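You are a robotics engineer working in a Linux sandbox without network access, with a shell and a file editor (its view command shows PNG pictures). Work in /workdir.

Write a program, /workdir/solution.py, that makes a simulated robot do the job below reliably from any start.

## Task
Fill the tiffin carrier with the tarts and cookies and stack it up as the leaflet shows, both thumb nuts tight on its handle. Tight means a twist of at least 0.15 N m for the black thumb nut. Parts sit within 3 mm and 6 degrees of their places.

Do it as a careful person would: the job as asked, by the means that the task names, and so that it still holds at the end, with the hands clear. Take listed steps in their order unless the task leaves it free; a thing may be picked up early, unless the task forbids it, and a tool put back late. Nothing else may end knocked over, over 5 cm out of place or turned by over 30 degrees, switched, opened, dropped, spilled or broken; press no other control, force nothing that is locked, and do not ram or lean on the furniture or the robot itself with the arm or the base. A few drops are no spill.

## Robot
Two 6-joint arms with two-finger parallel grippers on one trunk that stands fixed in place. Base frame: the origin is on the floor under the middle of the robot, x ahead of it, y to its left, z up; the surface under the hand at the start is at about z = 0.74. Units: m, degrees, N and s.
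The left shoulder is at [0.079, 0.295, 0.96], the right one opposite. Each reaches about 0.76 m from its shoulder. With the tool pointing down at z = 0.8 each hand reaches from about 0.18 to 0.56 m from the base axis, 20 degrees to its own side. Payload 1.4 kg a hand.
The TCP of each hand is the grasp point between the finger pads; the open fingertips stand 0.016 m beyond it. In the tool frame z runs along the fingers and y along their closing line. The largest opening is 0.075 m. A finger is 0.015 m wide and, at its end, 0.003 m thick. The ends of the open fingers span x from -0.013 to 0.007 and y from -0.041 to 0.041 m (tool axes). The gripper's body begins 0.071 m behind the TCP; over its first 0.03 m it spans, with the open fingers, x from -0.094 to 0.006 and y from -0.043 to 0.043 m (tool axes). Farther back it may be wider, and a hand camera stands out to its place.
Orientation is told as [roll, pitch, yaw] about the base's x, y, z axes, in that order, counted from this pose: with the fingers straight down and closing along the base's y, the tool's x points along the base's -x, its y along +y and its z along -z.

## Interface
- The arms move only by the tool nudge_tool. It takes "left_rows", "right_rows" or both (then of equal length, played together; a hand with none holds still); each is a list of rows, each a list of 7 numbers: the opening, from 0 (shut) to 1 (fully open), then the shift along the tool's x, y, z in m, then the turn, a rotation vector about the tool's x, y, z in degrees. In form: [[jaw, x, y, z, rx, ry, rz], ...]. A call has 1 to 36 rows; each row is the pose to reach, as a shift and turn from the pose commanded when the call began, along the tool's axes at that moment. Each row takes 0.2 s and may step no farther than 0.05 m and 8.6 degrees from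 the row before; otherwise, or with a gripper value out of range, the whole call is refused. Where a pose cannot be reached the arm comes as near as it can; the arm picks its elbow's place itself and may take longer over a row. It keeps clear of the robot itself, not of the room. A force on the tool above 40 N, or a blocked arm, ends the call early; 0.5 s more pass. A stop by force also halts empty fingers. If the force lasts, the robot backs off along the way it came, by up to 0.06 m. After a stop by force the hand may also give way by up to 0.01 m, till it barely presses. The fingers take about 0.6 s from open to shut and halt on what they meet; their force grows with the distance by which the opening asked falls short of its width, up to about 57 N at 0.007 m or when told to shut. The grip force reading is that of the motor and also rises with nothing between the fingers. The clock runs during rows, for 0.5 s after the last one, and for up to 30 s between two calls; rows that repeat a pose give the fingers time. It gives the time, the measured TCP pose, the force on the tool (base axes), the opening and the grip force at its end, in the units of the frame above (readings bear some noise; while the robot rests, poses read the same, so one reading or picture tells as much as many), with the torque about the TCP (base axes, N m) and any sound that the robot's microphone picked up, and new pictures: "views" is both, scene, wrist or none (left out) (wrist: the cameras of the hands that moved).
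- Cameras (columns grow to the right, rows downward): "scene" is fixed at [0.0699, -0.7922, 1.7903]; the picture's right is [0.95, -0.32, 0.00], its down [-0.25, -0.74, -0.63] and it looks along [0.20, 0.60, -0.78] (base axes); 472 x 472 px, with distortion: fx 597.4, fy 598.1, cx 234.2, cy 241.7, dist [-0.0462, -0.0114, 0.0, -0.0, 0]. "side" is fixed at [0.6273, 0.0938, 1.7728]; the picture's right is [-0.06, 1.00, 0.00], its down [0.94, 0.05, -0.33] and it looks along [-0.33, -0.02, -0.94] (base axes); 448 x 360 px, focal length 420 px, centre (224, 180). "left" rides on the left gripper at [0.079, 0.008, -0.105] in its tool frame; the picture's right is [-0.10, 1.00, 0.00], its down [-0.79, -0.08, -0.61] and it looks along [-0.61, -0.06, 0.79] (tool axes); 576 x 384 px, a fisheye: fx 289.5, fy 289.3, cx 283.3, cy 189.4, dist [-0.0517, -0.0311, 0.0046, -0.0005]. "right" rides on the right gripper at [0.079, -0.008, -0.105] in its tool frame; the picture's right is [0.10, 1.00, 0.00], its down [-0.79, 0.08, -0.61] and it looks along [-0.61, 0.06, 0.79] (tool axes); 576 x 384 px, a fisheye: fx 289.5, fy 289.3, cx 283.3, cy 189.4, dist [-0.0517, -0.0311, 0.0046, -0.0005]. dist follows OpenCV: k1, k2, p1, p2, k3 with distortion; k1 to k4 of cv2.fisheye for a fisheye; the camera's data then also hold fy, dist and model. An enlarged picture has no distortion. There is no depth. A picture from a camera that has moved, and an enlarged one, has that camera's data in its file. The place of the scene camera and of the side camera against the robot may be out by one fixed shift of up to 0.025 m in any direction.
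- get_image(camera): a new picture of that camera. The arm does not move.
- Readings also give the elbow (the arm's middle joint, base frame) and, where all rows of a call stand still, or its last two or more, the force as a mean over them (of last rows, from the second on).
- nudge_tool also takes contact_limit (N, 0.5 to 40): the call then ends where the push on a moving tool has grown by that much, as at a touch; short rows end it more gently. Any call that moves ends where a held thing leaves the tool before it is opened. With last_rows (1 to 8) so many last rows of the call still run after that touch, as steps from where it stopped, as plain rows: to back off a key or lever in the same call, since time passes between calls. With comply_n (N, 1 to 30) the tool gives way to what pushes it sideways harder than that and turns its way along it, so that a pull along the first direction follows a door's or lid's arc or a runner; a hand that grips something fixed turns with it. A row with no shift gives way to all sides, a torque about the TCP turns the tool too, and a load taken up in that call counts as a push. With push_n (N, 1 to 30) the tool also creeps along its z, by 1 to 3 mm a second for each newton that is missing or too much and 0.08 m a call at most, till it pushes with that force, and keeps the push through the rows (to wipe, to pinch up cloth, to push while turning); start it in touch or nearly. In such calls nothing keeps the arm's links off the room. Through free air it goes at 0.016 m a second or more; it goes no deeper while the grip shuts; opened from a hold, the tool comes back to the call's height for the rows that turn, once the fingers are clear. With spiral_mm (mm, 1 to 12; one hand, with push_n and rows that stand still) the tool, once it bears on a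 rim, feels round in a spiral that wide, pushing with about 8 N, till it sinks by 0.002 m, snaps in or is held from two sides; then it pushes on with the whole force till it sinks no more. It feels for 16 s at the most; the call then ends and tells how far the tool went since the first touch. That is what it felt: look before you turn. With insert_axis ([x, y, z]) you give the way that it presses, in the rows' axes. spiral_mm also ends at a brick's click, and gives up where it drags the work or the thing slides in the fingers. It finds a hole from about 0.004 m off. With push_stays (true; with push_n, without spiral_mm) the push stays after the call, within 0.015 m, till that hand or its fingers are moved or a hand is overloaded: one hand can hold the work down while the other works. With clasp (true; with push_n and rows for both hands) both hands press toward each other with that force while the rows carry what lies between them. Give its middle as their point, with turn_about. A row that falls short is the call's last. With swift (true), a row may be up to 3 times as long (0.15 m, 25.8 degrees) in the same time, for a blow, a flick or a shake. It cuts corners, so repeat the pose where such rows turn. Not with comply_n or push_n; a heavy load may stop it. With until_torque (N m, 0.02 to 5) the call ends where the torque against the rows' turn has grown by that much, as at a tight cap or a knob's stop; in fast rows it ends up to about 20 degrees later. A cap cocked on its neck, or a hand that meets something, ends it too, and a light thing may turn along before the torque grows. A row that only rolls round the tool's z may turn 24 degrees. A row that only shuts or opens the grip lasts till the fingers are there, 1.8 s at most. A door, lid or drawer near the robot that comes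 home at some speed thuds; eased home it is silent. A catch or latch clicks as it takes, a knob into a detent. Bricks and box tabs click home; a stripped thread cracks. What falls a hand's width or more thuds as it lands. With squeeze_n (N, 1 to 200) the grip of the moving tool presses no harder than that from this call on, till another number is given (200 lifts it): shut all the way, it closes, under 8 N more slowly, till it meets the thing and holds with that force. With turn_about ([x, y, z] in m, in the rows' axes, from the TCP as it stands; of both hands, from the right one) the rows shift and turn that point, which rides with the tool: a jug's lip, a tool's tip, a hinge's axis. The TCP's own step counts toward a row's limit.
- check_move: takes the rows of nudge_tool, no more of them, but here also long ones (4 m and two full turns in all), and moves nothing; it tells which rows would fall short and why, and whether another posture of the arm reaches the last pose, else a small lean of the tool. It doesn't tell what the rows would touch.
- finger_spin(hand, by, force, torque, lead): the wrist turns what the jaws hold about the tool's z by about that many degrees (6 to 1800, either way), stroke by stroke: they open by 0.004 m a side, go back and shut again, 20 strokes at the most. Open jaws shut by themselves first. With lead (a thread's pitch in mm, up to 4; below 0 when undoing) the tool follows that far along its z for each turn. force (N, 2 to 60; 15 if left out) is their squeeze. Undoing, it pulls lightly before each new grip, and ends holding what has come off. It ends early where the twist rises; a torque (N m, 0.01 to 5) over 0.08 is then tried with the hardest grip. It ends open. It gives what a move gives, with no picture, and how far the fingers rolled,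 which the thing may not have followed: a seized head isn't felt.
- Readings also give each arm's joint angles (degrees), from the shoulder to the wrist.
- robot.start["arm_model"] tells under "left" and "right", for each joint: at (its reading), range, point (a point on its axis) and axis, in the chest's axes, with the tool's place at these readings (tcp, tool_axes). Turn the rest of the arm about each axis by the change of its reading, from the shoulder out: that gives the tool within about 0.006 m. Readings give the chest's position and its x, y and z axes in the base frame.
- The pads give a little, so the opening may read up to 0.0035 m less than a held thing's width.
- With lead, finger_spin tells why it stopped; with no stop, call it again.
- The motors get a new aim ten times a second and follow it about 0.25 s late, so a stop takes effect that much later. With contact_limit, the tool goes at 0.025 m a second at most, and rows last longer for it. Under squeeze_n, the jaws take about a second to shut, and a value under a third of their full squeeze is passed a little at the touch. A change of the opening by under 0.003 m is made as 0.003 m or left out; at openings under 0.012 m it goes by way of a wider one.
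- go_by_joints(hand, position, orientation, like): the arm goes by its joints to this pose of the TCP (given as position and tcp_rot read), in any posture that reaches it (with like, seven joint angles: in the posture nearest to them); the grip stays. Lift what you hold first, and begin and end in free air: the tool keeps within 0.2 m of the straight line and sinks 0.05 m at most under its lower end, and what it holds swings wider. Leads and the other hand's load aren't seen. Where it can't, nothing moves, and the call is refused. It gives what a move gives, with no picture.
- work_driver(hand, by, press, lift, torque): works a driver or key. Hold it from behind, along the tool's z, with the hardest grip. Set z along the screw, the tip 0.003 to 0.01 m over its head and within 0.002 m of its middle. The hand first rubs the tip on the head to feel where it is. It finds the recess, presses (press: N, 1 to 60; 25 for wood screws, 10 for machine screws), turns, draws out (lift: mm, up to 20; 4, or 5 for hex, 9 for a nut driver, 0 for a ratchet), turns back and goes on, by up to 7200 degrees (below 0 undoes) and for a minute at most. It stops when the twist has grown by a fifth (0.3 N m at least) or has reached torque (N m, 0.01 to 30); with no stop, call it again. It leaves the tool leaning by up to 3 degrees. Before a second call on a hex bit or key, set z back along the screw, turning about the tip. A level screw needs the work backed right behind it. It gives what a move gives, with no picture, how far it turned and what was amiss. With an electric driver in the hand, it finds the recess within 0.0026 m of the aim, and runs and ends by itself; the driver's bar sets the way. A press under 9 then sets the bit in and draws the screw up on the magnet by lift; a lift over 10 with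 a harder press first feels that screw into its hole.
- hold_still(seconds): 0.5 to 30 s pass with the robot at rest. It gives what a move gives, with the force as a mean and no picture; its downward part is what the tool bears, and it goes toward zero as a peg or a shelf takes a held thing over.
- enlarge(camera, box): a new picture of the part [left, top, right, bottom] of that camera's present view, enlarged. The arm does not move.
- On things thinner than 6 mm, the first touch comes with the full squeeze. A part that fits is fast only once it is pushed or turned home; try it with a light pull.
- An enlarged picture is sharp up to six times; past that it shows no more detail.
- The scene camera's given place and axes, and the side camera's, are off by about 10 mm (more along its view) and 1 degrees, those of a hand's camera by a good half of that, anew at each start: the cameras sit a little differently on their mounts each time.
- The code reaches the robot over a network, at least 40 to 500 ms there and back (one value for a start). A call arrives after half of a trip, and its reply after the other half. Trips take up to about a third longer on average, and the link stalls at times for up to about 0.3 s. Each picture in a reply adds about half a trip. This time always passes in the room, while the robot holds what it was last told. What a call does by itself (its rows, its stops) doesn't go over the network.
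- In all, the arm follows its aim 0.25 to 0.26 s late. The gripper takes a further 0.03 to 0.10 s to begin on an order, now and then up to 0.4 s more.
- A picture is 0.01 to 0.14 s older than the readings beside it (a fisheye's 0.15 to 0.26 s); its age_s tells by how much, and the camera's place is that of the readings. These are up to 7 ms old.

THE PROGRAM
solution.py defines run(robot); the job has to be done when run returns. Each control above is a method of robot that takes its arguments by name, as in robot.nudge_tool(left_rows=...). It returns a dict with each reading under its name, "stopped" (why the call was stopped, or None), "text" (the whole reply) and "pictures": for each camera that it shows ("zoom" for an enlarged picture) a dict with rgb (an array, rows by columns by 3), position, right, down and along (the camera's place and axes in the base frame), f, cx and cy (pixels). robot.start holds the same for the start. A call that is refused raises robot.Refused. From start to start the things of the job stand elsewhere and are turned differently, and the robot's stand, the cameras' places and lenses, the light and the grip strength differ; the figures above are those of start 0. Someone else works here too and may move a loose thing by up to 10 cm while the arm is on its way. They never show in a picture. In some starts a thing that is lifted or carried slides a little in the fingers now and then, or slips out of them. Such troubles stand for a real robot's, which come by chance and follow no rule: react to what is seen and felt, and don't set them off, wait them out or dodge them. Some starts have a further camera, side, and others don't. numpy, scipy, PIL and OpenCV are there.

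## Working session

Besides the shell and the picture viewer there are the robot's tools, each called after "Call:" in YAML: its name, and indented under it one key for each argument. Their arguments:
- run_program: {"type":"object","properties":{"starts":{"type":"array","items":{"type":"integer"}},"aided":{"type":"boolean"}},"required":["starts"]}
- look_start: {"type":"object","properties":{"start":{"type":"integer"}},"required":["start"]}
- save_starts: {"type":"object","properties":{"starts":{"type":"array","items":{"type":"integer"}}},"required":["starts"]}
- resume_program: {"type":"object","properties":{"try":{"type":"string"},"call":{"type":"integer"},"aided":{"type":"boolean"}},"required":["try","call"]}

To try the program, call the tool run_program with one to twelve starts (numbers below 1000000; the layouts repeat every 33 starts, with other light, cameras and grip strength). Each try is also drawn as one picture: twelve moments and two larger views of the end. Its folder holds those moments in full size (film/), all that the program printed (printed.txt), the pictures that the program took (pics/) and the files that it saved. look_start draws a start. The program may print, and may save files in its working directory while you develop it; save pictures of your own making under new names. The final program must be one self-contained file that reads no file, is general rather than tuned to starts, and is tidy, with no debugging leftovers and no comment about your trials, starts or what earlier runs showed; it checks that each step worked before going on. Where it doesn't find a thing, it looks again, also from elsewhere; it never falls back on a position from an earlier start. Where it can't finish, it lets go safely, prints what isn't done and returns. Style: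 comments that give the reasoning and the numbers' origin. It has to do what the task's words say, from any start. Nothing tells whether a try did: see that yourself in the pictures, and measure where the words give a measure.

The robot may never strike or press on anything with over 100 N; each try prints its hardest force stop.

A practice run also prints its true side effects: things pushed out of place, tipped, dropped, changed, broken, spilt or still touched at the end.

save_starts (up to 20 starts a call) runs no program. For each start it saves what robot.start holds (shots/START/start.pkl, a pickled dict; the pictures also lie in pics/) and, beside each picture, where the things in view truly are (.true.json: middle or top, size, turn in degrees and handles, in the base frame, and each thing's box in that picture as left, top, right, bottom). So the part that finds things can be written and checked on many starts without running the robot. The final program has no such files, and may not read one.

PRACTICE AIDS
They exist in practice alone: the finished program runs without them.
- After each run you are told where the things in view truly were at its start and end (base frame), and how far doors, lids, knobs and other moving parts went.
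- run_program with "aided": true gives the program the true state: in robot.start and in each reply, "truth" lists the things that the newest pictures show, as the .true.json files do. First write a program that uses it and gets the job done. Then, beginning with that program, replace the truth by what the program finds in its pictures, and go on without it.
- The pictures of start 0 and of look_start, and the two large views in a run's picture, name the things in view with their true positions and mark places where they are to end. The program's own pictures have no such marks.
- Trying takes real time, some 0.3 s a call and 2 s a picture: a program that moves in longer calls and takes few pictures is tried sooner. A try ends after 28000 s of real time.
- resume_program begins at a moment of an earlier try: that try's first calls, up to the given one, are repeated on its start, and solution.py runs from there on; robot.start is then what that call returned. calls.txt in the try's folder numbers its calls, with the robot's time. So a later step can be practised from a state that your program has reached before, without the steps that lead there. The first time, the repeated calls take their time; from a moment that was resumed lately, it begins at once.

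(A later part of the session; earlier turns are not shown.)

```bash
cd /workdir; cat src/i_hand.py src/j_job.py
```

```text
# ---------------------------------------------------------------------------------------------
# Picking up and setting down, each step checked by eye.
# ---------------------------------------------------------------------------------------------
SEEN = 0.35  # true fits have edges under 0.5 to 0.9 of their outline, false ones under less than 0.3


def refit(thing, view, spread, steps, others=(), least=SEEN):
    """Fit the thing to the view (spread in mm and degrees); it stays as it was if the view doesn't bear it out."""
    T, support = fit(thing, [view], np.multiply(spread, [MM, MM, MM, 1, 1, 1]), others, steps)
    if support > least:
        thing.T = T
    return support > least


def squashed(arm):
    """The pastry in the hand: it is as narrow as the opening along the closing line, and else keeps its shape."""
    pastry, way = arm.load, arm.held[1, :3]
    squash = np.eye(4)
    squash[:3, :3] -= max(1 - arm.width / arm.grasp.width, 0) * np.outer(way, way)
    squash[:2] *= 0.987 if pastry.name == "pineapple" else 1  # as measured, this kind is a little narrower
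    return Thing(pastry.name, pastry.kind, pastry.T, Shape(Placed(pastry.shape.solids[0], squash)))


class Handler(Planner):
    def refit_standing(self, thing, view, others=None):
        """Refit a part that stands where it was last seen; from another posture it seems up to 8 mm off, in height too."""
        others = others or self.neighbours(thing, view)
        if not thing.small:
            thing.T = levelled(thing.T) if lean(thing.T) < 4 else thing.T
            return any(refit(thing, view, [k * 5, k * 5, k * 4, 0.7, 0.7, 3], steps_around(view, thing.middle, k * 9 * MM, k * 9 * MM, MM, 4.5), others)
                       for k in (1, 2))
        steps = steps_around(view, thing.middle, 12 * MM, 6 * MM, MM)
        if lean(thing.T) > 9:
            return refit(thing, view, [4, 4, 4, 3, 3, 3], steps, others)
        thing.T = levelled(thing.T)
        if self.in_carrier(thing):  # there the carrier, in the same picture, tells the floor's height
            thing.T[2, 3] = self.floor_under(thing)
            return refit(thing, view, [5, 5, 0.3, 0.5, 0.5, 0.5], grid(span(9 * MM, MM), span(9 * MM, MM), [0], [0], [0], [0]), others)
        return refit(thing, view, [4, 4, 4, 1, 1, 1], steps, others)

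    def look_at_carrier(self, arm, thing):
        """A view of a thing with the carrier's parts at about its height; the carrier is refitted to it."""
        points = self.carrier.balls()[:, :3]
        below = np.maximum(thing.middle[2] - points[:, 2], points[:, 2] - thing.middle[2] + 0.01)
        view = arm.look(np.r_[thing.corners(8 * MM), points[below < max(below.min() + 0.02, 0.045)]])
        before, inside = self.carrier.T, [t for t in self.loose if t is not arm.load and self.in_carrier(t)]
        if not self.refit_standing(self.carrier, view):
            raise Lost("the carrier is not at its place")
        for part in inside:
            part.T = self.carrier.T @ inv(before) @ part.T
        return view

    def look_at_part(self, arm, thing):
        """Refit a standing part to a new picture, and tell whether it is there."""
        inside = thing.small and self.in_carrier(thing)
        return self.refit_standing(thing, self.look_at_carrier(arm, thing) if inside else arm.look(thing.corners(10 * MM)))

    def inspect(self, arm, thing):
        """Find out what a part is and how it lies, if need be from further sides; forget it if there is none."""
        found, viewpoints = [], self.viewpoints(thing.middle)
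        judge, least = (examine, 0.3) if thing.small else (examine_large, 0.45)
        while arm:
            view = arm.look(thing.corners(14 * MM))
            found.append(judge(thing, view, self.neighbours(thing, view)))
            seen, score, lead = max(found, key=lambda f: f[1] + min(f[2], 0.15))
            if score > 0.5 and lead > 0.08 or len(found) == (3 if score > least - 0.05 else 2):
                break
            last = arm.T[:3, 1]
            arm, pose = next((found for found in viewpoints if found[1][:3, 1] @ last < 0.8), (None, None))
            if arm:
                self.go(arm, pose, OPEN)
        if score > least:
            # One that seems sunk into the table has been taken for farther off than it is.
            seen = max(seen, resting(seen, TABLE - 2 * MM), key=lambda t: t.T[2, 3])
            thing.name, thing.T, thing.examined, thing.doubt = seen.name, seen.T, True, 0.0
            return
        self.loose.remove(thing)
        self.mirages.append(thing.middle[:2])
        if thing.doubt < SURE:
            raise Lost("the %s is not at its place" % thing.name)

    def pick(self, thing, move):
        """Take the thing up. Gives False, with nothing touched, if a look calls for a new plan."""
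        arm, grasp = move.arm, move.grasp
        thing.T = move.start
        self.go(arm, lifted(thing.T @ grasp.T, HOVER), self.opening_for(thing, grasp))
        if not thing.examined:
            self.inspect(arm, thing)
            return False
        for height in (CLOSE, 0.0):
            if not self.look_at_part(arm, thing):
                arm.follow([lifted(arm.T, HOVER - CLOSE)])
                thing.examined = False
                return False
            goal = lifted(thing.T @ grasp.T, height)
            if not arm.follow([goal], pace=0.01, rest=0, shake=True):
                raise Failed("the hand met something over the %s" % thing.name)
            arm.settle(goal, within=2.5 * MM if height else 1.4 * MM)
        if thing.small:
            self.look_at_part(arm, thing)  # its size tells best how far off it is, and a grip spoils that
        arm.grasp, arm.origin, arm.looks = grasp, thing.T, 1
        arm.grip(0, squeeze_n=SQUEEZE.get(thing.kind, 200))
        if not arm.holds():
            arm.grip(self.opening_for(thing, grasp))
            raise Failed("the fingers did not close on the %s" % thing.name)
        arm.load, arm.held = thing, inv(arm.T) @ thing.T
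        arm.follow([lifted(arm.T, HOVER)], pace=0.012)
        self.check_load(arm, arm.look(thing.corners(10 * MM)))
        return True

    def check_load(self, arm, view):
        """See that the part is in the hand, and how; where something hides it, the fingers still feel it."""
        if not arm.holds():
            raise Lost("the %s is no longer in the hand" % arm.load.name)
        if not self.refit_load(arm, view, 6 * MM):
            self.refit_load(arm, view, 12 * MM)

    def refit_load(self, arm, view, reach):
        """Find the part in the hand, where it may have slid by up to reach."""
        thing = arm.load
        seen = squashed(arm) if thing.kind == "pastry" else thing.at(thing.T)
        spin = {"pastry": 6, "nut": 0.5}.get(thing.kind, 3)
        steps = steps_around(view, thing.middle, reach, 6 * MM, MM, 0 if thing.small else 3)
        if not refit(seen, view, [3, 3, 3, spin, spin, spin], steps, self.neighbours(thing, view)):
            return False
        if thing.small:
            # Its tilt is seen too roughly to steer by, and its distance is told only by its size. For a pastry the
            # mean of all looks is taken; a nut, whose sides the fingers hide, keeps the distance it had before the grip.
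            arm.looks += 1
            d, sight = seen.middle - thing.middle, unit(thing.middle - view.eye)
            seen.T = shift(*(d - (d @ sight) * sight * (1 - (thing.kind == "pastry") / arm.looks))) @ thing.T
        thing.T, arm.held = seen.T, inv(arm.T) @ seen.T
        return True

    def let_go(self, arm):
        """Open the fingers no wider than it takes, and rise."""
        arm.load = None
        arm.grip(arm.grasp.parting)
        if arm.width < arm.grasp.parting - 1.5 * MM:  # spread against a tier's walls, they would take it along
            arm.grip(min(arm.width, arm.grasp.parting - 3 * MM))
        arm.follow([lifted(arm.T, HOVER)], pace=0.01, rest=0, shake=True)

    def put_down(self, arm, place):
        """Set the part in the hand on the table, having seen that the place is still bare."""
        thing = arm.load
        self.go(arm, raised(place, HOVER) @ inv(arm.held))
        view = arm.look(np.r_[thing.corners(8 * MM), thing.at(place).corners(15 * MM)])
        self.check_load(arm, view)
        points = ground(0)[footprint([thing.at(place)], 6 * MM) & self.bare]
        for other in self.things():
            points = points[~other.shape.hides(apply(inv(other.T), points), apply(inv(other.T), view.eye))]
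        points = points[sees_well(view, points)]
        # A part that has come there would colour over 200 square mm.
        if len(points) and (norm(tint_at(view, points)[:, :2]) > 0.2).sum() * CELL ** 2 > 200 * MM ** 2:
            self.bare = self.bare & ~footprint([thing.at(place)], 0)
            raise Lost("something lies where the %s was to go" % thing.name)
        # The hand's height is known to some 5 mm here. A small part had better fall by that than be pressed by it.
        arm.follow([raised(place, 3 * MM * thing.small) @ inv(arm.held)], pace=0.008, rest=2)
        self.let_go(arm)
        thing.T, thing.examined = place, not thing.small

    def set_aside(self, thing, move):
        """Make a move from one place on the table to another."""
        if not self.pick(thing, move):
            thing.examined = True
            raise Lost("the %s is not at its place" % thing.name)
        self.put_down(move.arm, move.end)

    def choose(self, name, awkward=()):
        """The part of this name to be taken next, or else the small part most likely to have been misnamed."""
        named = [t for t in self.loose if t.name == name]
        if named:
            return min(named, key=lambda t: (not self.in_carrier(t), t in awkward, not t.examined, t.doubt))
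        doubtful = [t for t in self.loose if t.small and not t.examined and t.doubt > SURE / 2 and name not in LARGE]
        if not doubtful:
            raise Lost("no %s is to be seen" % name)
        return max(doubtful, key=lambda t: t.doubt)

    def next_move(self, thing, places, rise):
        """The next move of a part on its way to one of these places in the carrier, and whether that gets it there."""
        if self.in_carrier(thing):
            places = sorted(places, key=lambda place: norm(pos(self.carrier.T @ place) - pos(thing.T)))[:1]
        takes = self.takes(thing, thing.T)
        ends = np.concatenate([self.carrier.T @ place @ SYMMETRIES[thing.kind] for place in places])
        direct = self.best_move(thing, takes, ends, rise)
        if not thing.examined and takes:
            return direct if direct.arm else takes[0], False
        if direct.cost > 17 + 20 * self.in_carrier(thing):  # two easy moves and the trouble of the second cost about that much
            aside = self.move_aside(thing, takes, ends, rise)
            if aside.cost + 7 < direct.cost:
                return aside, False
        return direct, True

    def make_room(self, thing):
        """The nearest loose part that may be in the way of a hand going for the thing, and a move that takes it away."""
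        for other in sorted(self.loose, key=lambda t: norm(t.middle - thing.middle))[1:]:
            if norm(other.middle - thing.middle) < 0.15 and other.doubt < SURE:
                move = self.move_aside(other, self.takes(other, other.T))
                if move.arm:
                    return other, move
        raise Failed("no hand can bring the %s to its place" % thing.name)

    def fetch(self, name, places, rise):
        """Take up a part of this name so that it can go to one of these places in the carrier; gives the arm and the place."""
        awkward = []
        for _ in range(16):
            thing, carrier = self.choose(name, awkward), self.carrier.T
            move, last = self.next_move(thing, places, rise)
            if not move.arm and thing.doubt >= SURE:
                self.loose.remove(thing)
                continue
            if not move.arm and thing not in awkward:
                awkward.append(thing)  # taking the others first may clear the way to it
                continue
            if not move.arm:
                (thing, move), last = self.make_room(thing), False
            if self.pick(thing, move):
                if last:
                    return move.arm, inv(carrier) @ move.end
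                self.put_down(move.arm, move.end)
        raise Failed("the %s could not be taken" % name)


# ---------------------------------------------------------------------------------------------
# The job.
# ---------------------------------------------------------------------------------------------
HOLES = {"tier": 21 * MM, "lid": 0.0, "handle": 0.0, "nut": 0.0}  # how high up on a part its holes begin
BERTH = 13 * MM  # a part is brought over the carrier so high above what it could strike
IN_PLACE = 2.2 * MM  # the task's 3 mm, less twice the error of a fit


def stack_on(shape, kind, T):
    return Shape(*shape.solids, *[Placed(solid, T) for solid in SHAPES[kind].solids])


class Stacker(Handler):
    def __init__(self, robot):
        super().__init__(robot)
        self.filled = 0  # how many tiers have been seen to be rightly filled
        self.rounds = 0  # how often the open tier has been found wanting

    def look_at_work(self, arm):
        """Find the part in the hand and the carrier in one picture, so that the arm's errors cancel between them."""
        self.check_load(arm, self.look_at_carrier(arm, arm.load))

    def aim(self, arm, place, height=0.0):
        """The tool pose that brings the part in the hand height over its place in the carrier."""
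        return self.carrier.T @ raised(place, height) @ inv(arm.held)

    def misses(self, thing, place):
        """By how much each of the part's holes is off its rod's tip, in the carrier's frame."""
        holes = np.array([[ROD_X * s, 0, HOLES[thing.kind]] for s in ((0,) if thing.small else SIDES)])
        return apply(inv(self.carrier.T) @ thing.T, holes) - np.c_[apply(place, holes)[:, :2], np.full(len(holes), ROD_TOP)]

    def hover(self, arm, place, height):
        """Bring the part in the hand straight over its place; the arm gets there up to 8 mm off, and its camera tells how."""
        self.go(arm, self.aim(arm, place, height))
        self.look_at_work(arm)
        arm.settle(self.aim(arm, place, height), within=1.5 * MM, tries=2)

    def thread(self, arm, place):
        """Get the part's holes over the tips of the rods."""
        thing = arm.load
        tips = ROD_TOP - HOLES[thing.kind] - place[2, 3]
        self.hover(arm, place, ROD_TOP - place[2, 3] + BERTH)
        # How far off a nut is from the camera is the least sure, so after a miss it is tried nearer and farther.
        sight = unit((thing.middle - pos(arm.T @ arm.mount)) @ self.carrier.T[:3, :3] * [1, 1, 0])
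        for attempt, beyond in enumerate((0, 2.5, -2.5, 0, 5, -5, 7.5, -7.5)):
            goal = shift(*sight * beyond * MM * thing.small) @ place
            arm.follow([self.aim(arm, goal, tips + 3 * MM)], pace=0.008, rest=0, shake=True)
            for _ in range(3):
                arm.settle(self.aim(arm, goal, tips + 3 * MM), within=0.6 * MM, tries=2)
                self.look_at_work(arm)
                if norm(self.misses(thing, goal)[:, :2]).max() < 0.9 * MM:
                    break
            # Press 7 mm past the tips: friction swallows 2, and the rest would take 6 N. A circling that dies away finds a hole just missed.
            radius = 3 * MM if thing.small else min(attempt, 2) * MM
            start, d = arm.T, gap(thing.T, self.carrier.T @ raised(goal, tips - 7 * MM))[:3]
            circles = radius * np.r_[0, 0, 0.6, np.linspace(1, 0.15, 16 if radius else 2), 0]
            arm.play_poses(start, [shift(*d * min(1, (k + 1) / 3)) @ shift(r * math.cos(1.1 * k), r * math.sin(1.1 * k)) @ start
                                   for k, r in enumerate(circles)])
            self.look_at_work(arm)
            if self.misses(thing, goal)[:, 2].max() < -2 * MM:
                # A part that is on the rods follows a little farther; one that only seemed so stays behind or slips aside.
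                arm.press(4 * MM)
                d[2] -= 4 * MM
                self.look_at_work(arm)
                misses = self.misses(thing, goal)
                if misses[:, 2].max() < -5 * MM and norm(misses[:, :2]).max() < 4 * MM:
                    return
            arm.press(d[2])
        raise Failed("the %s would not go onto the rods" % thing.name)

    def stack(self, name):
        """Put a tier, the lid or the handle on."""
        arm, place = self.fetch(name, [shift(z=LEVELS[name])], ROD_TOP - LEVELS[name] + BERTH)
        thing = arm.load
        self.thread(arm, place)
        for _ in range(4):
            arm.follow([self.aim(arm, place, 2 * MM)], pace=0.006, contact_limit=12)
            self.look_at_work(arm)
            if (inv(self.carrier.T) @ thing.T)[2, 3] < LEVELS[name] + 5 * MM:
                break
        arm.follow([self.aim(arm, place, -1.5 * MM)], pace=0.004)
        self.let_go(arm)
        self.loose = [t for t in self.loose if t.name != name]
        self.check_stacked(arm, name)

    def check_stacked(self, arm, name):
        """See that this part lies in its place on the carrier, and count it as part of the carrier."""
        place = shift(z=LEVELS[name])
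        thing = Thing(name, KINDS[name], self.carrier.T @ place)
        view = arm.look(np.r_[thing.corners(10 * MM), thing.at(self.carrier.T).corners()])
        whole = Thing("base", "base", self.carrier.T, stack_on(self.carrier.shape, thing.kind, place))
        refit(whole, view, [4, 4, 4, 0.7, 0.7, 2], steps_around(view, whole.middle, 5 * MM, 6 * MM, MM, 1.5))
        self.carrier.T, thing.T = whole.T, whole.T @ place
        refit(self.carrier, view, [1, 1, 2, 0.3, 0.3, 0.5], None, [thing])
        # The tier under it lends some of its edges to a part that isn't there, so the bar is higher than elsewhere.
        seen = refit(thing, view, [1, 1, 4, 2, 2, 1], grid([0], [0], span(12 * MM, MM), [0], [0], [0]), [self.carrier], 0.46)
        d = gap(self.carrier.T @ place, thing.T)
        if not seen or norm(d[:3]) > 3 * MM or norm(d[3:]) > 3:
            raise Failed("the %s does not sit in its place" % thing.name)
        self.stacked.append(name)
        self.carrier.shape, self.filling = whole.shape, []

    def compartments(self):
        return [raised(T, LEVELS[self.stacked[-1]]) for T in COMPARTMENTS]

    def put_in(self, name):
        """Put one pastry into the open tier."""
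        free = [T for T in self.compartments() if all(norm(pos(T) - pos(other)) > 0.015 for other in self.filling)]
        height = TIER_HEIGHT - TIER_FLOOR + BERTH
        arm, place = self.fetch(name, free, height)
        thing = arm.load
        self.hover(arm, place, height)
        # It is let go just over the floor, since pressing it down would shift it in the light grip.
        arm.follow([self.aim(arm, place, 2.5 * MM)], pace=0.008, rest=0, shake=True)
        for _ in range(3):
            arm.settle(self.aim(arm, place, 2 * MM), within=0.6 * MM, tries=2)
            self.look_at_work(arm)
            if norm(gap(thing.T, self.carrier.T @ place)[:2]) < 0.8 * MM:
                break
        else:
            arm.settle(self.aim(arm, place, 2 * MM), within=0.6 * MM, tries=2)
        self.let_go(arm)
        thing.T = self.carrier.T @ place
        if self.look_at_part(arm, thing):
            self.filling.append(inv(self.carrier.T) @ thing.T)
            self.loose.remove(thing)
        else:
            self.review()

    def review(self):
        """Look into the open tier from above. A pastry that is off its place counts as loose again."""
        places, found, name = self.compartments(), {}, PASTRIES[len(self.stacked) - 1]
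        self.loose = [t for t in self.loose if not self.in_carrier(t)]
        tier = Thing("tier", "tier", raised(self.carrier.T, LEVELS[self.stacked[-1]]))
        for _, (arm, pose) in zip(range(3), self.viewpoints(tier.middle)):
            self.go(arm, pose, OPEN)
            self.look_at_carrier(arm, tier)
            for k, place in enumerate(places):
                upright = Thing(name, "pastry", self.carrier.T @ place)
                view = arm.look(upright.corners(12 * MM))
                seen, score, lead = examine(upright, view, [self.carrier])
                if lead < 0.1:  # from straight above, a chocolate tart looks much the same either way up
                    seen = upright
                if score > max(0.3, found.get(k, (0,))[0]) and self.refit_standing(seen, view, [self.carrier]):
                    found[k] = score, inv(self.carrier.T) @ seen.T
            if sum(score > 0.45 for score, _ in found.values()) >= max(len(self.filling), 1):
                break
        # Each round of setting straight may disturb another pastry, so the bar comes down toward the task's own.
        allowed, self.filling = min(IN_PLACE + 0.25 * MM * self.rounds, 2.8 * MM), []
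        for k, (_, T) in found.items():
            if lean(T) < 6 and norm(pos(T) - pos(places[k])) < allowed:
                self.filling.append(T)
            else:
                self.loose.append(Thing(name, "pastry", self.carrier.T @ T))
                self.loose[-1].examined = True
        self.filled = len(self.stacked) - (len(self.filling) < 4)

    def fill(self, name):
        """A piece of work on the open tier: the next pastry, or the check of all four."""
        if len(self.filling) < 4:
            return self.put_in(name)
        self.review()
        self.rounds = self.rounds + 1 if len(self.filling) < 4 else 0
        if self.rounds > 6:
            raise Failed("the %s pastries do not all sit in their places" % name)
```

```bash
cd /workdir; cat src/g_room.py src/h_plan.py src/l_run.py
```

```text
# ---------------------------------------------------------------------------------------------
# What stands where, and the ways through it.
# ---------------------------------------------------------------------------------------------
# Where the left hand looks from (point, yaw, tilt); the right one mirrors it. Together they show each
# place within reach at least twice, over the height of the finished carrier, from postures of all kinds.
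LOOKOUTS = (((0.24, 0.28, 0.96), 0, 0), ((0.25, 0.07, 0.96), -10, 0), ((0.28, 0.2, 0.96), 0, -15), ((0.40, 0.10, 0.96), 30, 5),
            ((0.48, 0.08, 1.0), -40, 25), ((0.40, 0.35, 0.96), -60, 0), ((0.48, 0.28, 1.02), 0, 20), ((0.48, 0.36, 0.96), 55, 15))
REST = (0.2, 0.47, 0.97), 50, 0
LARGE = (*TIERS, "lid", "handle")
KINDS = {name: "tier" if name in TIERS else name for name in LARGE}
# Where each part's underside comes to lie, above the base's.
LEVELS = {name: z * MM for name, z in zip((*LARGE, "nut"), (8, 38, 68, 97.6, 105.3, 112))}
SURE = 0.2  # a small part's doubt stays under this unless it lies oddly


class Room:
    def __init__(self, robot):
        self.arms = [Arm(robot, side) for side in ("left", "right")]
        self.carrier = None  # the base with all that is stacked on it
        self.stacked = []  # the names of those parts
        self.filling = []  # the poses, in the carrier's frame, of the pastries in the open tier
        self.loose = []
        self.mirages = []  # places where a part seemed to be, and a close look showed none
        self.falls = {}  # by name, the places over which parts slipped out of a hand
        self.clutter, self.board, self.bare = np.zeros((0, 4)), None, None

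    def other(self, arm):
        return self.arms[1 - self.arms.index(arm)]

    def things(self, but=None):
        filling = [Thing("filling", "pastry", self.carrier.T @ T) for T in self.filling]
        return [t for t in (self.carrier, *self.loose, *filling) if t and t is not but]

    def balls(self, but=None):
        return np.concatenate([BODY, self.clutter] + [t.balls() for t in self.things(but)])

    def neighbours(self, thing, view):
        """The things that may hide a piece of this one in the view."""
        sight = line(view.eye, thing.middle)[0]
        return [t for t in self.things(thing) if norm(sight - t.middle).min() < t.shape.radius + thing.shape.radius]

    def in_carrier(self, thing):
        return thing is not self.carrier and norm((thing.middle - pos(self.carrier.T))[:2]) < 50 * MM

    def floor_under(self, thing):
        if self.in_carrier(thing) and self.stacked and self.stacked[-1] in TIERS:
            return self.carrier.T[2, 3] + LEVELS[self.stacked[-1]] + TIER_FLOOR
        return TABLE + BOARD_HEIGHT * self.board[cell_of(thing.middle)]

    @staticmethod
    def own_pose(arm, point, yaw, tilt):
        side = 1 if arm.side == "left" else -1
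        return tool(np.multiply(point, [1, side, 1]), yaw * side, tilt)

    def way_to(self, arm, goal, opening, berth):
        """Three legs of poses: straight up, across by the joints at the least height that is clear, and straight down."""
        start, load, balls = arm.T, arm.load, self.balls(arm.load)
        balls[len(BODY):, 3] += berth
        hands = {Gripper.at(arm.width), Gripper.at(arm.width if load else opening)}

        def clear(T):
            if any(hand.lowest(T) < TABLE + 0.02 or hand.clearance(T, near_balls(balls, pos(T))) < 0.012 for hand in hands):
                return False
            if not load:
                return True
            there = load.at(T @ arm.held)
            under, own = balls[norm(balls[:, :2] - there.middle[:2]) < load.shape.radius + 0.015 + berth], there.balls()
            return (under[:, 2] + under[:, 3]).max(initial=TABLE) + 0.012 < (own[:, 2] - own[:, 3]).min()

        for height in np.arange(min(start[2, 3], goal[2, 3]), 1.1, 0.015):
            up, down = ([arm.within_reach(lifted(T, h), min(arm.margin(T) + h / 0.01, 8))
                         for h in np.arange(0, max(height - T[2, 3], 0) + 0.01, 0.015)] for T in (start, goal))
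            a, b = arm.angles_for(up[-1]), arm.angles_for(down[-1])
            across = [arm.pose_at(angles) for angles in np.linspace(a, b, 2 + int(abs(b - a).max() / 2.5))]
            if all(map(clear, across)):
                return up[1:], across[1:], down[-2::-1]

    def route(self, arm, goal, opening):
        """Go to goal leg by leg, since the arm cuts corners. It sags on the way, so things get 12 mm more berth if they can."""
        legs = self.way_to(arm, goal, opening, 0.012) or self.way_to(arm, goal, opening, 0.0)
        if not legs:
            raise Failed("there is no clear way for the %s hand" % arm.side)
        for k, leg in enumerate(legs):
            last = not any(legs[k + 1:])
            if leg and not arm.follow(leg[:-1] + [goal] if last else leg, rest=0, shake=last):
                raise Failed("the %s hand was stopped on its way: %s" % (arm.side, arm.reply["stopped"]))
            arm.opening = opening  # the fingers spread only once they are up

    def go(self, arm, goal, opening=None):
        """Go to goal with the other hand out of the way, and have the fingers at this opening there."""
        self.park(self.other(arm))
        d, opening = gap(arm.T, goal), opening or arm.opening
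        if norm(d[:3]) < 0.012 and norm(d[3:]) < 10:
            arm.opening = opening
            arm.follow([goal], rest=0, shake=True)
        else:
            self.route(arm, goal, opening)
        arm.confirm(goal, 0.02)

    def park(self, arm):
        rest = self.own_pose(arm, *REST)
        if norm(pos(rest) - pos(arm.T)) > 0.03:
            self.route(arm, rest, arm.opening)

    def tour(self, sway):
        """A picture from each lookout; sway shifts them all, for another look."""
        pictures = []
        for arm in self.arms:
            for point, yaw, tilt in LOOKOUTS:
                self.go(arm, arm.within_reach(self.own_pose(arm, np.add(point, [0, 0.04 * sway, 0]), yaw + 20 * sway, tilt)), OPEN)
                pictures.append((arm, arm.picture()))
        return pictures

    def first_survey(self):
        """Calibrate the cameras and the arms, and find everything."""
        pictures = []
        for sway in (0, 1, -1):
            pictures += self.tour(sway)
            for arm in self.arms:
                arm.find_mount([picture for owner, picture in pictures if owner is arm])
                arm.set_errors(np.zeros(9))
            views = [arm.view_of(picture, OPEN) for arm, picture in pictures]
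            align_views(self.arms, views)
            found = find_things(views, ("base", *LARGE))
            if sum(not t.small for t in found) == 6:
                break
        sure = [t for t in found if t.doubt < SURE]
        if not any(t.name == "base" for t in sure):
            raise Failed("the carrier's base is not to be seen")
        adjust(self.arms, views, sure)
        self.carrier = next(t for t in found if t.name == "base")
        self.clutter, self.board, self.bare = find_clutter(views, sure)
        self.take_stock([t for t in found if t is not self.carrier])

    def survey(self, sway):
        """Find again all that stands on the table."""
        views = [arm.view_of(picture, OPEN) for arm, picture in self.tour(sway)]
        top = LEVELS[(*LARGE, "nut")[min(len(self.stacked), 3)]]
        for carrier in find_again(self.carrier, top, views):
            self.carrier.T = min(carrier.T @ SYMMETRIES["base"], key=lambda T: norm(gap(T, self.carrier.T)[3:]))
        wanted = [name for name in LARGE if name not in self.stacked]
        self.take_stock(find_things(views, wanted, [self.carrier], self.falls.get("handle")))

    def take_stock(self, found):
        for thing in found:
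            thing.doubt += any(norm(thing.middle[:2] - xy) < 0.01 for xy in self.mirages)
            if thing.small:
                thing.T = flat([*pos(thing.T)[:2], self.floor_under(thing)])
        # The carrier may hide a part from the lookouts, so one that was there is kept in mind till a close look rules it out.
        for known in self.loose:
            again = any(norm(t.middle - known.middle) < (0.02 if known.small else 0.2 * (t.name == known.name)) for t in found)
            if known.doubt <= SURE and not again and not self.in_carrier(known):
                known.doubt = SURE
                found.append(known)
        self.loose = found


# ---------------------------------------------------------------------------------------------
# Choosing the arm, the grasp and, where one move will not do, a place on the table in between.
# ---------------------------------------------------------------------------------------------
HOVER, CLOSE = 45 * MM, 14 * MM  # the heights over a grasp from which the part is looked at
MIDDLE = np.array([0.41, 0.0])  # here both hands reach well from many sides
# A small part let go at up to 24 degrees falls upright. One that stood on its head is laid on its side first.
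LEANS = {0: 0, 12: 0.7, 24: 3, 82: 25, 88: 26, 94: 28, 100: 34}
# The places of the pastries: in the middle of each of a tier's four compartments, 31.5 mm from its axis.
COMPARTMENTS = [shift(a * 22.3 * MM, b * 22.3 * MM, TIER_FLOOR) for a in SIDES for b in SIDES]


class Move:
    """An arm takes a part that stands at the pose start and sets it at end."""

    def __init__(self, cost=np.inf, arm=None, grasp=None, start=None, end=None):
        self.cost, self.arm, self.grasp, self.start, self.end = cost, arm, grasp, start, end


class Planner(Room):
    def on_carrier(self, thing, T):
        """Whether T is a small part's place in a tier or on a rod."""
        return thing.small and norm((pos(T) - pos(self.carrier.T))[:2]) < ROD_X + 5 * MM

    def opening_for(self, thing, grasp):
        return grasp.parting if self.on_carrier(thing, thing.T) else grasp.opening

    def takes(self, thing, T):
        """All the ways to take the thing at pose T, the cheapest first."""
        starts, moves, inside = T @ SYMMETRIES[thing.kind], [], self.on_carrier(thing, T)
        balls = self.balls(thing)
        balls = near_balls(balls, pos(T)) if thing.small else balls
        for arm in self.arms:
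            for grasp in GRASPS[thing.kind]:
                poses, opening = starts @ grasp.T, self.opening_for(thing.at(T), grasp)
                cost, i = best_pose(arm, poses, opening, balls, HOVER, grasp.cost + (slant_cost(poses) if inside else 0))
                if i is not None:
                    moves.append(Move(cost, arm, grasp, starts[i]))
        return sorted(moves, key=lambda move: move.cost)

    def best_move(self, thing, takes, ends, rise, extra=0.0):
        """The cheapest move to one of the poses ends, to which the thing comes down from rise above."""
        balls, inside, best = near_balls(self.balls(thing), pos(ends[0]), 0.33), self.on_carrier(thing, ends[0]), Move()
        for take in takes:
            if take.cost >= best.cost:
                break
            poses = ends @ take.grasp.T
            costs = extra + (slant_cost(poses) if inside else 0)
            cost, i = best_pose(take.arm, poses, take.grasp.parting, balls, rise, costs, most=best.cost - take.cost)
            if i is not None:
                best = Move(take.cost + cost, take.arm, take.grasp, take.start, ends[i])
        return best

    def free_places(self, thing, yaws, count):
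        """Rows of cost and pose for places on the bare table with room for the thing, the nearest to the middle first."""
        free = self.bare & ~footprint([t for t in self.things(thing) if not self.in_carrier(t)], 0)
        room = cv2.distanceTransform(free.astype(np.uint8), cv2.DIST_L2, 5) * CELL
        spots, rows = GROUND[::4, ::4][room[::4, ::4] > 0.03], []
        for yaw, cost in yaws.items():
            balls = moved_balls(turn(z=yaw), thing.shape.balls[::3])
            spare = (room[cell_of(spots[:, None] + balls[:, :2])] - balls[:, 3]).min(1)
            costs = cost + (norm(spots - MIDDLE) / 0.08) ** 2 + (np.maximum(0.035 - spare, 0) / 0.015) ** 2
            rows += [(c, flat([*xy, TABLE], yaw)) for c, xy in zip(costs[spare > 0.012], spots[spare > 0.012])]
        chosen = []
        for cost, T in sorted(rows, key=lambda row: row[0]):
            if len(chosen) < count and all(norm(gap(T, other) * [25, 25, 0, 0, 0, 0.04]) > 1 for _, other in chosen):
                chosen.append((cost, T))
        return chosen

    def move_aside(self, thing, takes, ends=None, rise=0.0):
        """The best move to the table, costed with the move from there to one of the poses ends, if these are given."""
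        poses, extra, best = SYMMETRIES[thing.kind], 0.0, Move()
        if thing.small:
            leaning = [resting(thing.at(turn(y=s * a) @ shift(*-thing.shape.middle)), 0).T for a in LEANS for s in SIDES]
            poses, extra = np.concatenate([ROUND @ T for T in leaning]), np.repeat(list(LEANS.values()), 2 * len(ROUND))
        yaws = dict.fromkeys([0] if thing.small else range(0, 180, 30), 0.0)
        for cost, place in self.free_places(thing, yaws, 5 if thing.small else 8):
            move = self.best_move(thing, takes, place @ poses, HOVER, extra)
            if move.cost < best.cost:
                move.cost += 0.1 * cost
                if ends is not None:
                    move.cost += self.best_move(thing, self.takes(thing, place), ends, rise).cost
                best = min(best, move, key=lambda m: m.cost)
        return best

    def viewpoints(self, point):
        """Arms and poses from which to look steeply down on a point: the best, then others from other sides."""
        # The point is to lie midway between the fingertips and the picture's far edge, 18 degrees off the fingers' way.
        sight = turn(y=-18)[:3, 2]
        poses = np.concatenate([shift(*point) @ ROUND @ tool([0, 0, 0], 0, tilt) @ shift(*-(CAMERA + distance * sight))
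                                for distance in (0.17, 0.21, 0.25) for tilt in (-10, *TILTS)])
        balls, eyes = near_balls(self.balls(), point, 0.4), poses[:, :3, :3] @ CAMERA + poses[:, :3, 3] - point
        extra = 8 * (1 - unit(eyes)[:, 2]) + 10 * norm(eyes)
        while True:
            (_, i), arm = min(((best_pose(arm, poses, OPEN, balls, 0.0, extra, point), arm) for arm in self.arms), key=lambda o: o[0][0])
            if i is None:
                return
            yield arm, poses[i]
            extra[poses[:, :3, 1] @ poses[i, :3, 1] > 0.7] = np.inf


# ---------------------------------------------------------------------------------------------
# The whole job, and getting over setbacks.
# ---------------------------------------------------------------------------------------------
SETBACKS = 7  # a step is given up after so many


class Job(Fastener):
    def open_steps(self):
        """The leaflet's steps that are still to do, each in words and as a piece of work toward it."""
        steps = [(self.carrier, "finding the parts", self.first_survey), (self.seated, "setting the base ready", self.seat_base)]
        for k, name in enumerate(LARGE):
            steps.append((name in self.stacked, "the %s" % (name + " tier" if name in TIERS else name), partial(self.stack, name)))
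            if name in TIERS:
                steps.append((self.filled > k, "the four %s pastries" % PASTRIES[k], partial(self.fill, PASTRIES[k])))
        steps += [(len(self.nuts) == 2, "putting on the nuts", self.start_nut), (self.tight, "tightening the nuts", self.fasten)]
        return [(words, work) for done, words, work in steps if not done]

    def empty_hands(self):
        for arm in self.arms:
            if arm.load:
                arm.grip(0)  # time for the fingers to close if the part has gone
                if not arm.holds():
                    self.falls[arm.load.name] = arm.load.middle[:2]
                    self.loose, arm.load = [t for t in self.loose if t is not arm.load], None
            if arm.opening == 0 and not arm.load:
                arm.grip(min(arm.width + 9 * MM, OPEN))
        for arm in self.arms:
            if arm.load:
                self.check_load(arm, arm.look(arm.load.corners(15 * MM)))
                move = self.move_aside(arm.load, [Move(0.0, arm, arm.grasp)])
                self.put_down(arm, move.end if move.arm else arm.origin)

    def recover(self, sway):
        """Set down what is held and find out how things stand, on the table and on the carrier."""
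        self.empty_hands()
        if not self.carrier:
            return
        self.survey(sway)
        for name in LARGE[len(self.stacked):][:1]:
            # The part that is due and isn't on the table may have slid down the rods.
            if self.filled >= min(len(self.stacked), 3) and all(t.name != name for t in self.loose):
                self.check_stacked(self.go_to_see(raised(self.carrier.T, LEVELS[name] + 0.01)), name)
        if self.stacked and self.stacked[-1] in TIERS:
            self.review()
        if "handle" in self.stacked:
            for owner in self.arms:
                self.nuts.setdefault(owner, ROD_TOP - 8 * MM)
                if not self.look_at_nut(self.go_to_see(self.nut_of(owner).T), owner):
                    del self.nuts[owner]

    def go_to_see(self, T):
        for arm, pose in self.viewpoints(pos(T)):
            self.go(arm, pose, OPEN)
            return arm
        raise Failed("no hand can get a view of the carrier")

    def do(self, troubles):
        """Work through the steps; troubles are the errors that count as a setback."""
        setbacks, sound = {}, True
        while self.open_steps():
            words, work = self.open_steps()[0]
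            try:
                if sound:
                    work()
                else:
                    self.recover(sway=setbacks.get(words, 1) % 3 - 1)
                sound = True
            except troubles as trouble:
                print("Setback with %s: %s." % (words, trouble))
                setbacks[words], sound = setbacks.get(words, 0) + 1, False
                if setbacks[words] > SETBACKS:
                    return

    def withdraw(self, troubles):
        for action in [self.empty_hands] * 3 + [partial(self.park, arm) for arm in self.arms]:
            try:
                action()
            except troubles as trouble:
                print("Setback in withdrawing: %s." % trouble)


def run(robot):
    job = Job(robot)
    troubles = Failed, robot.Refused, ValueError, IndexError  # the last two come of pictures that show nothing to go by
    job.do(troubles)
    job.withdraw(troubles)
    undone = [words for words, _ in job.open_steps()]
    print("Not done: %s." % ", ".join(undone) if undone else "The carrier is filled and stacked, and both nuts are tight.")
```

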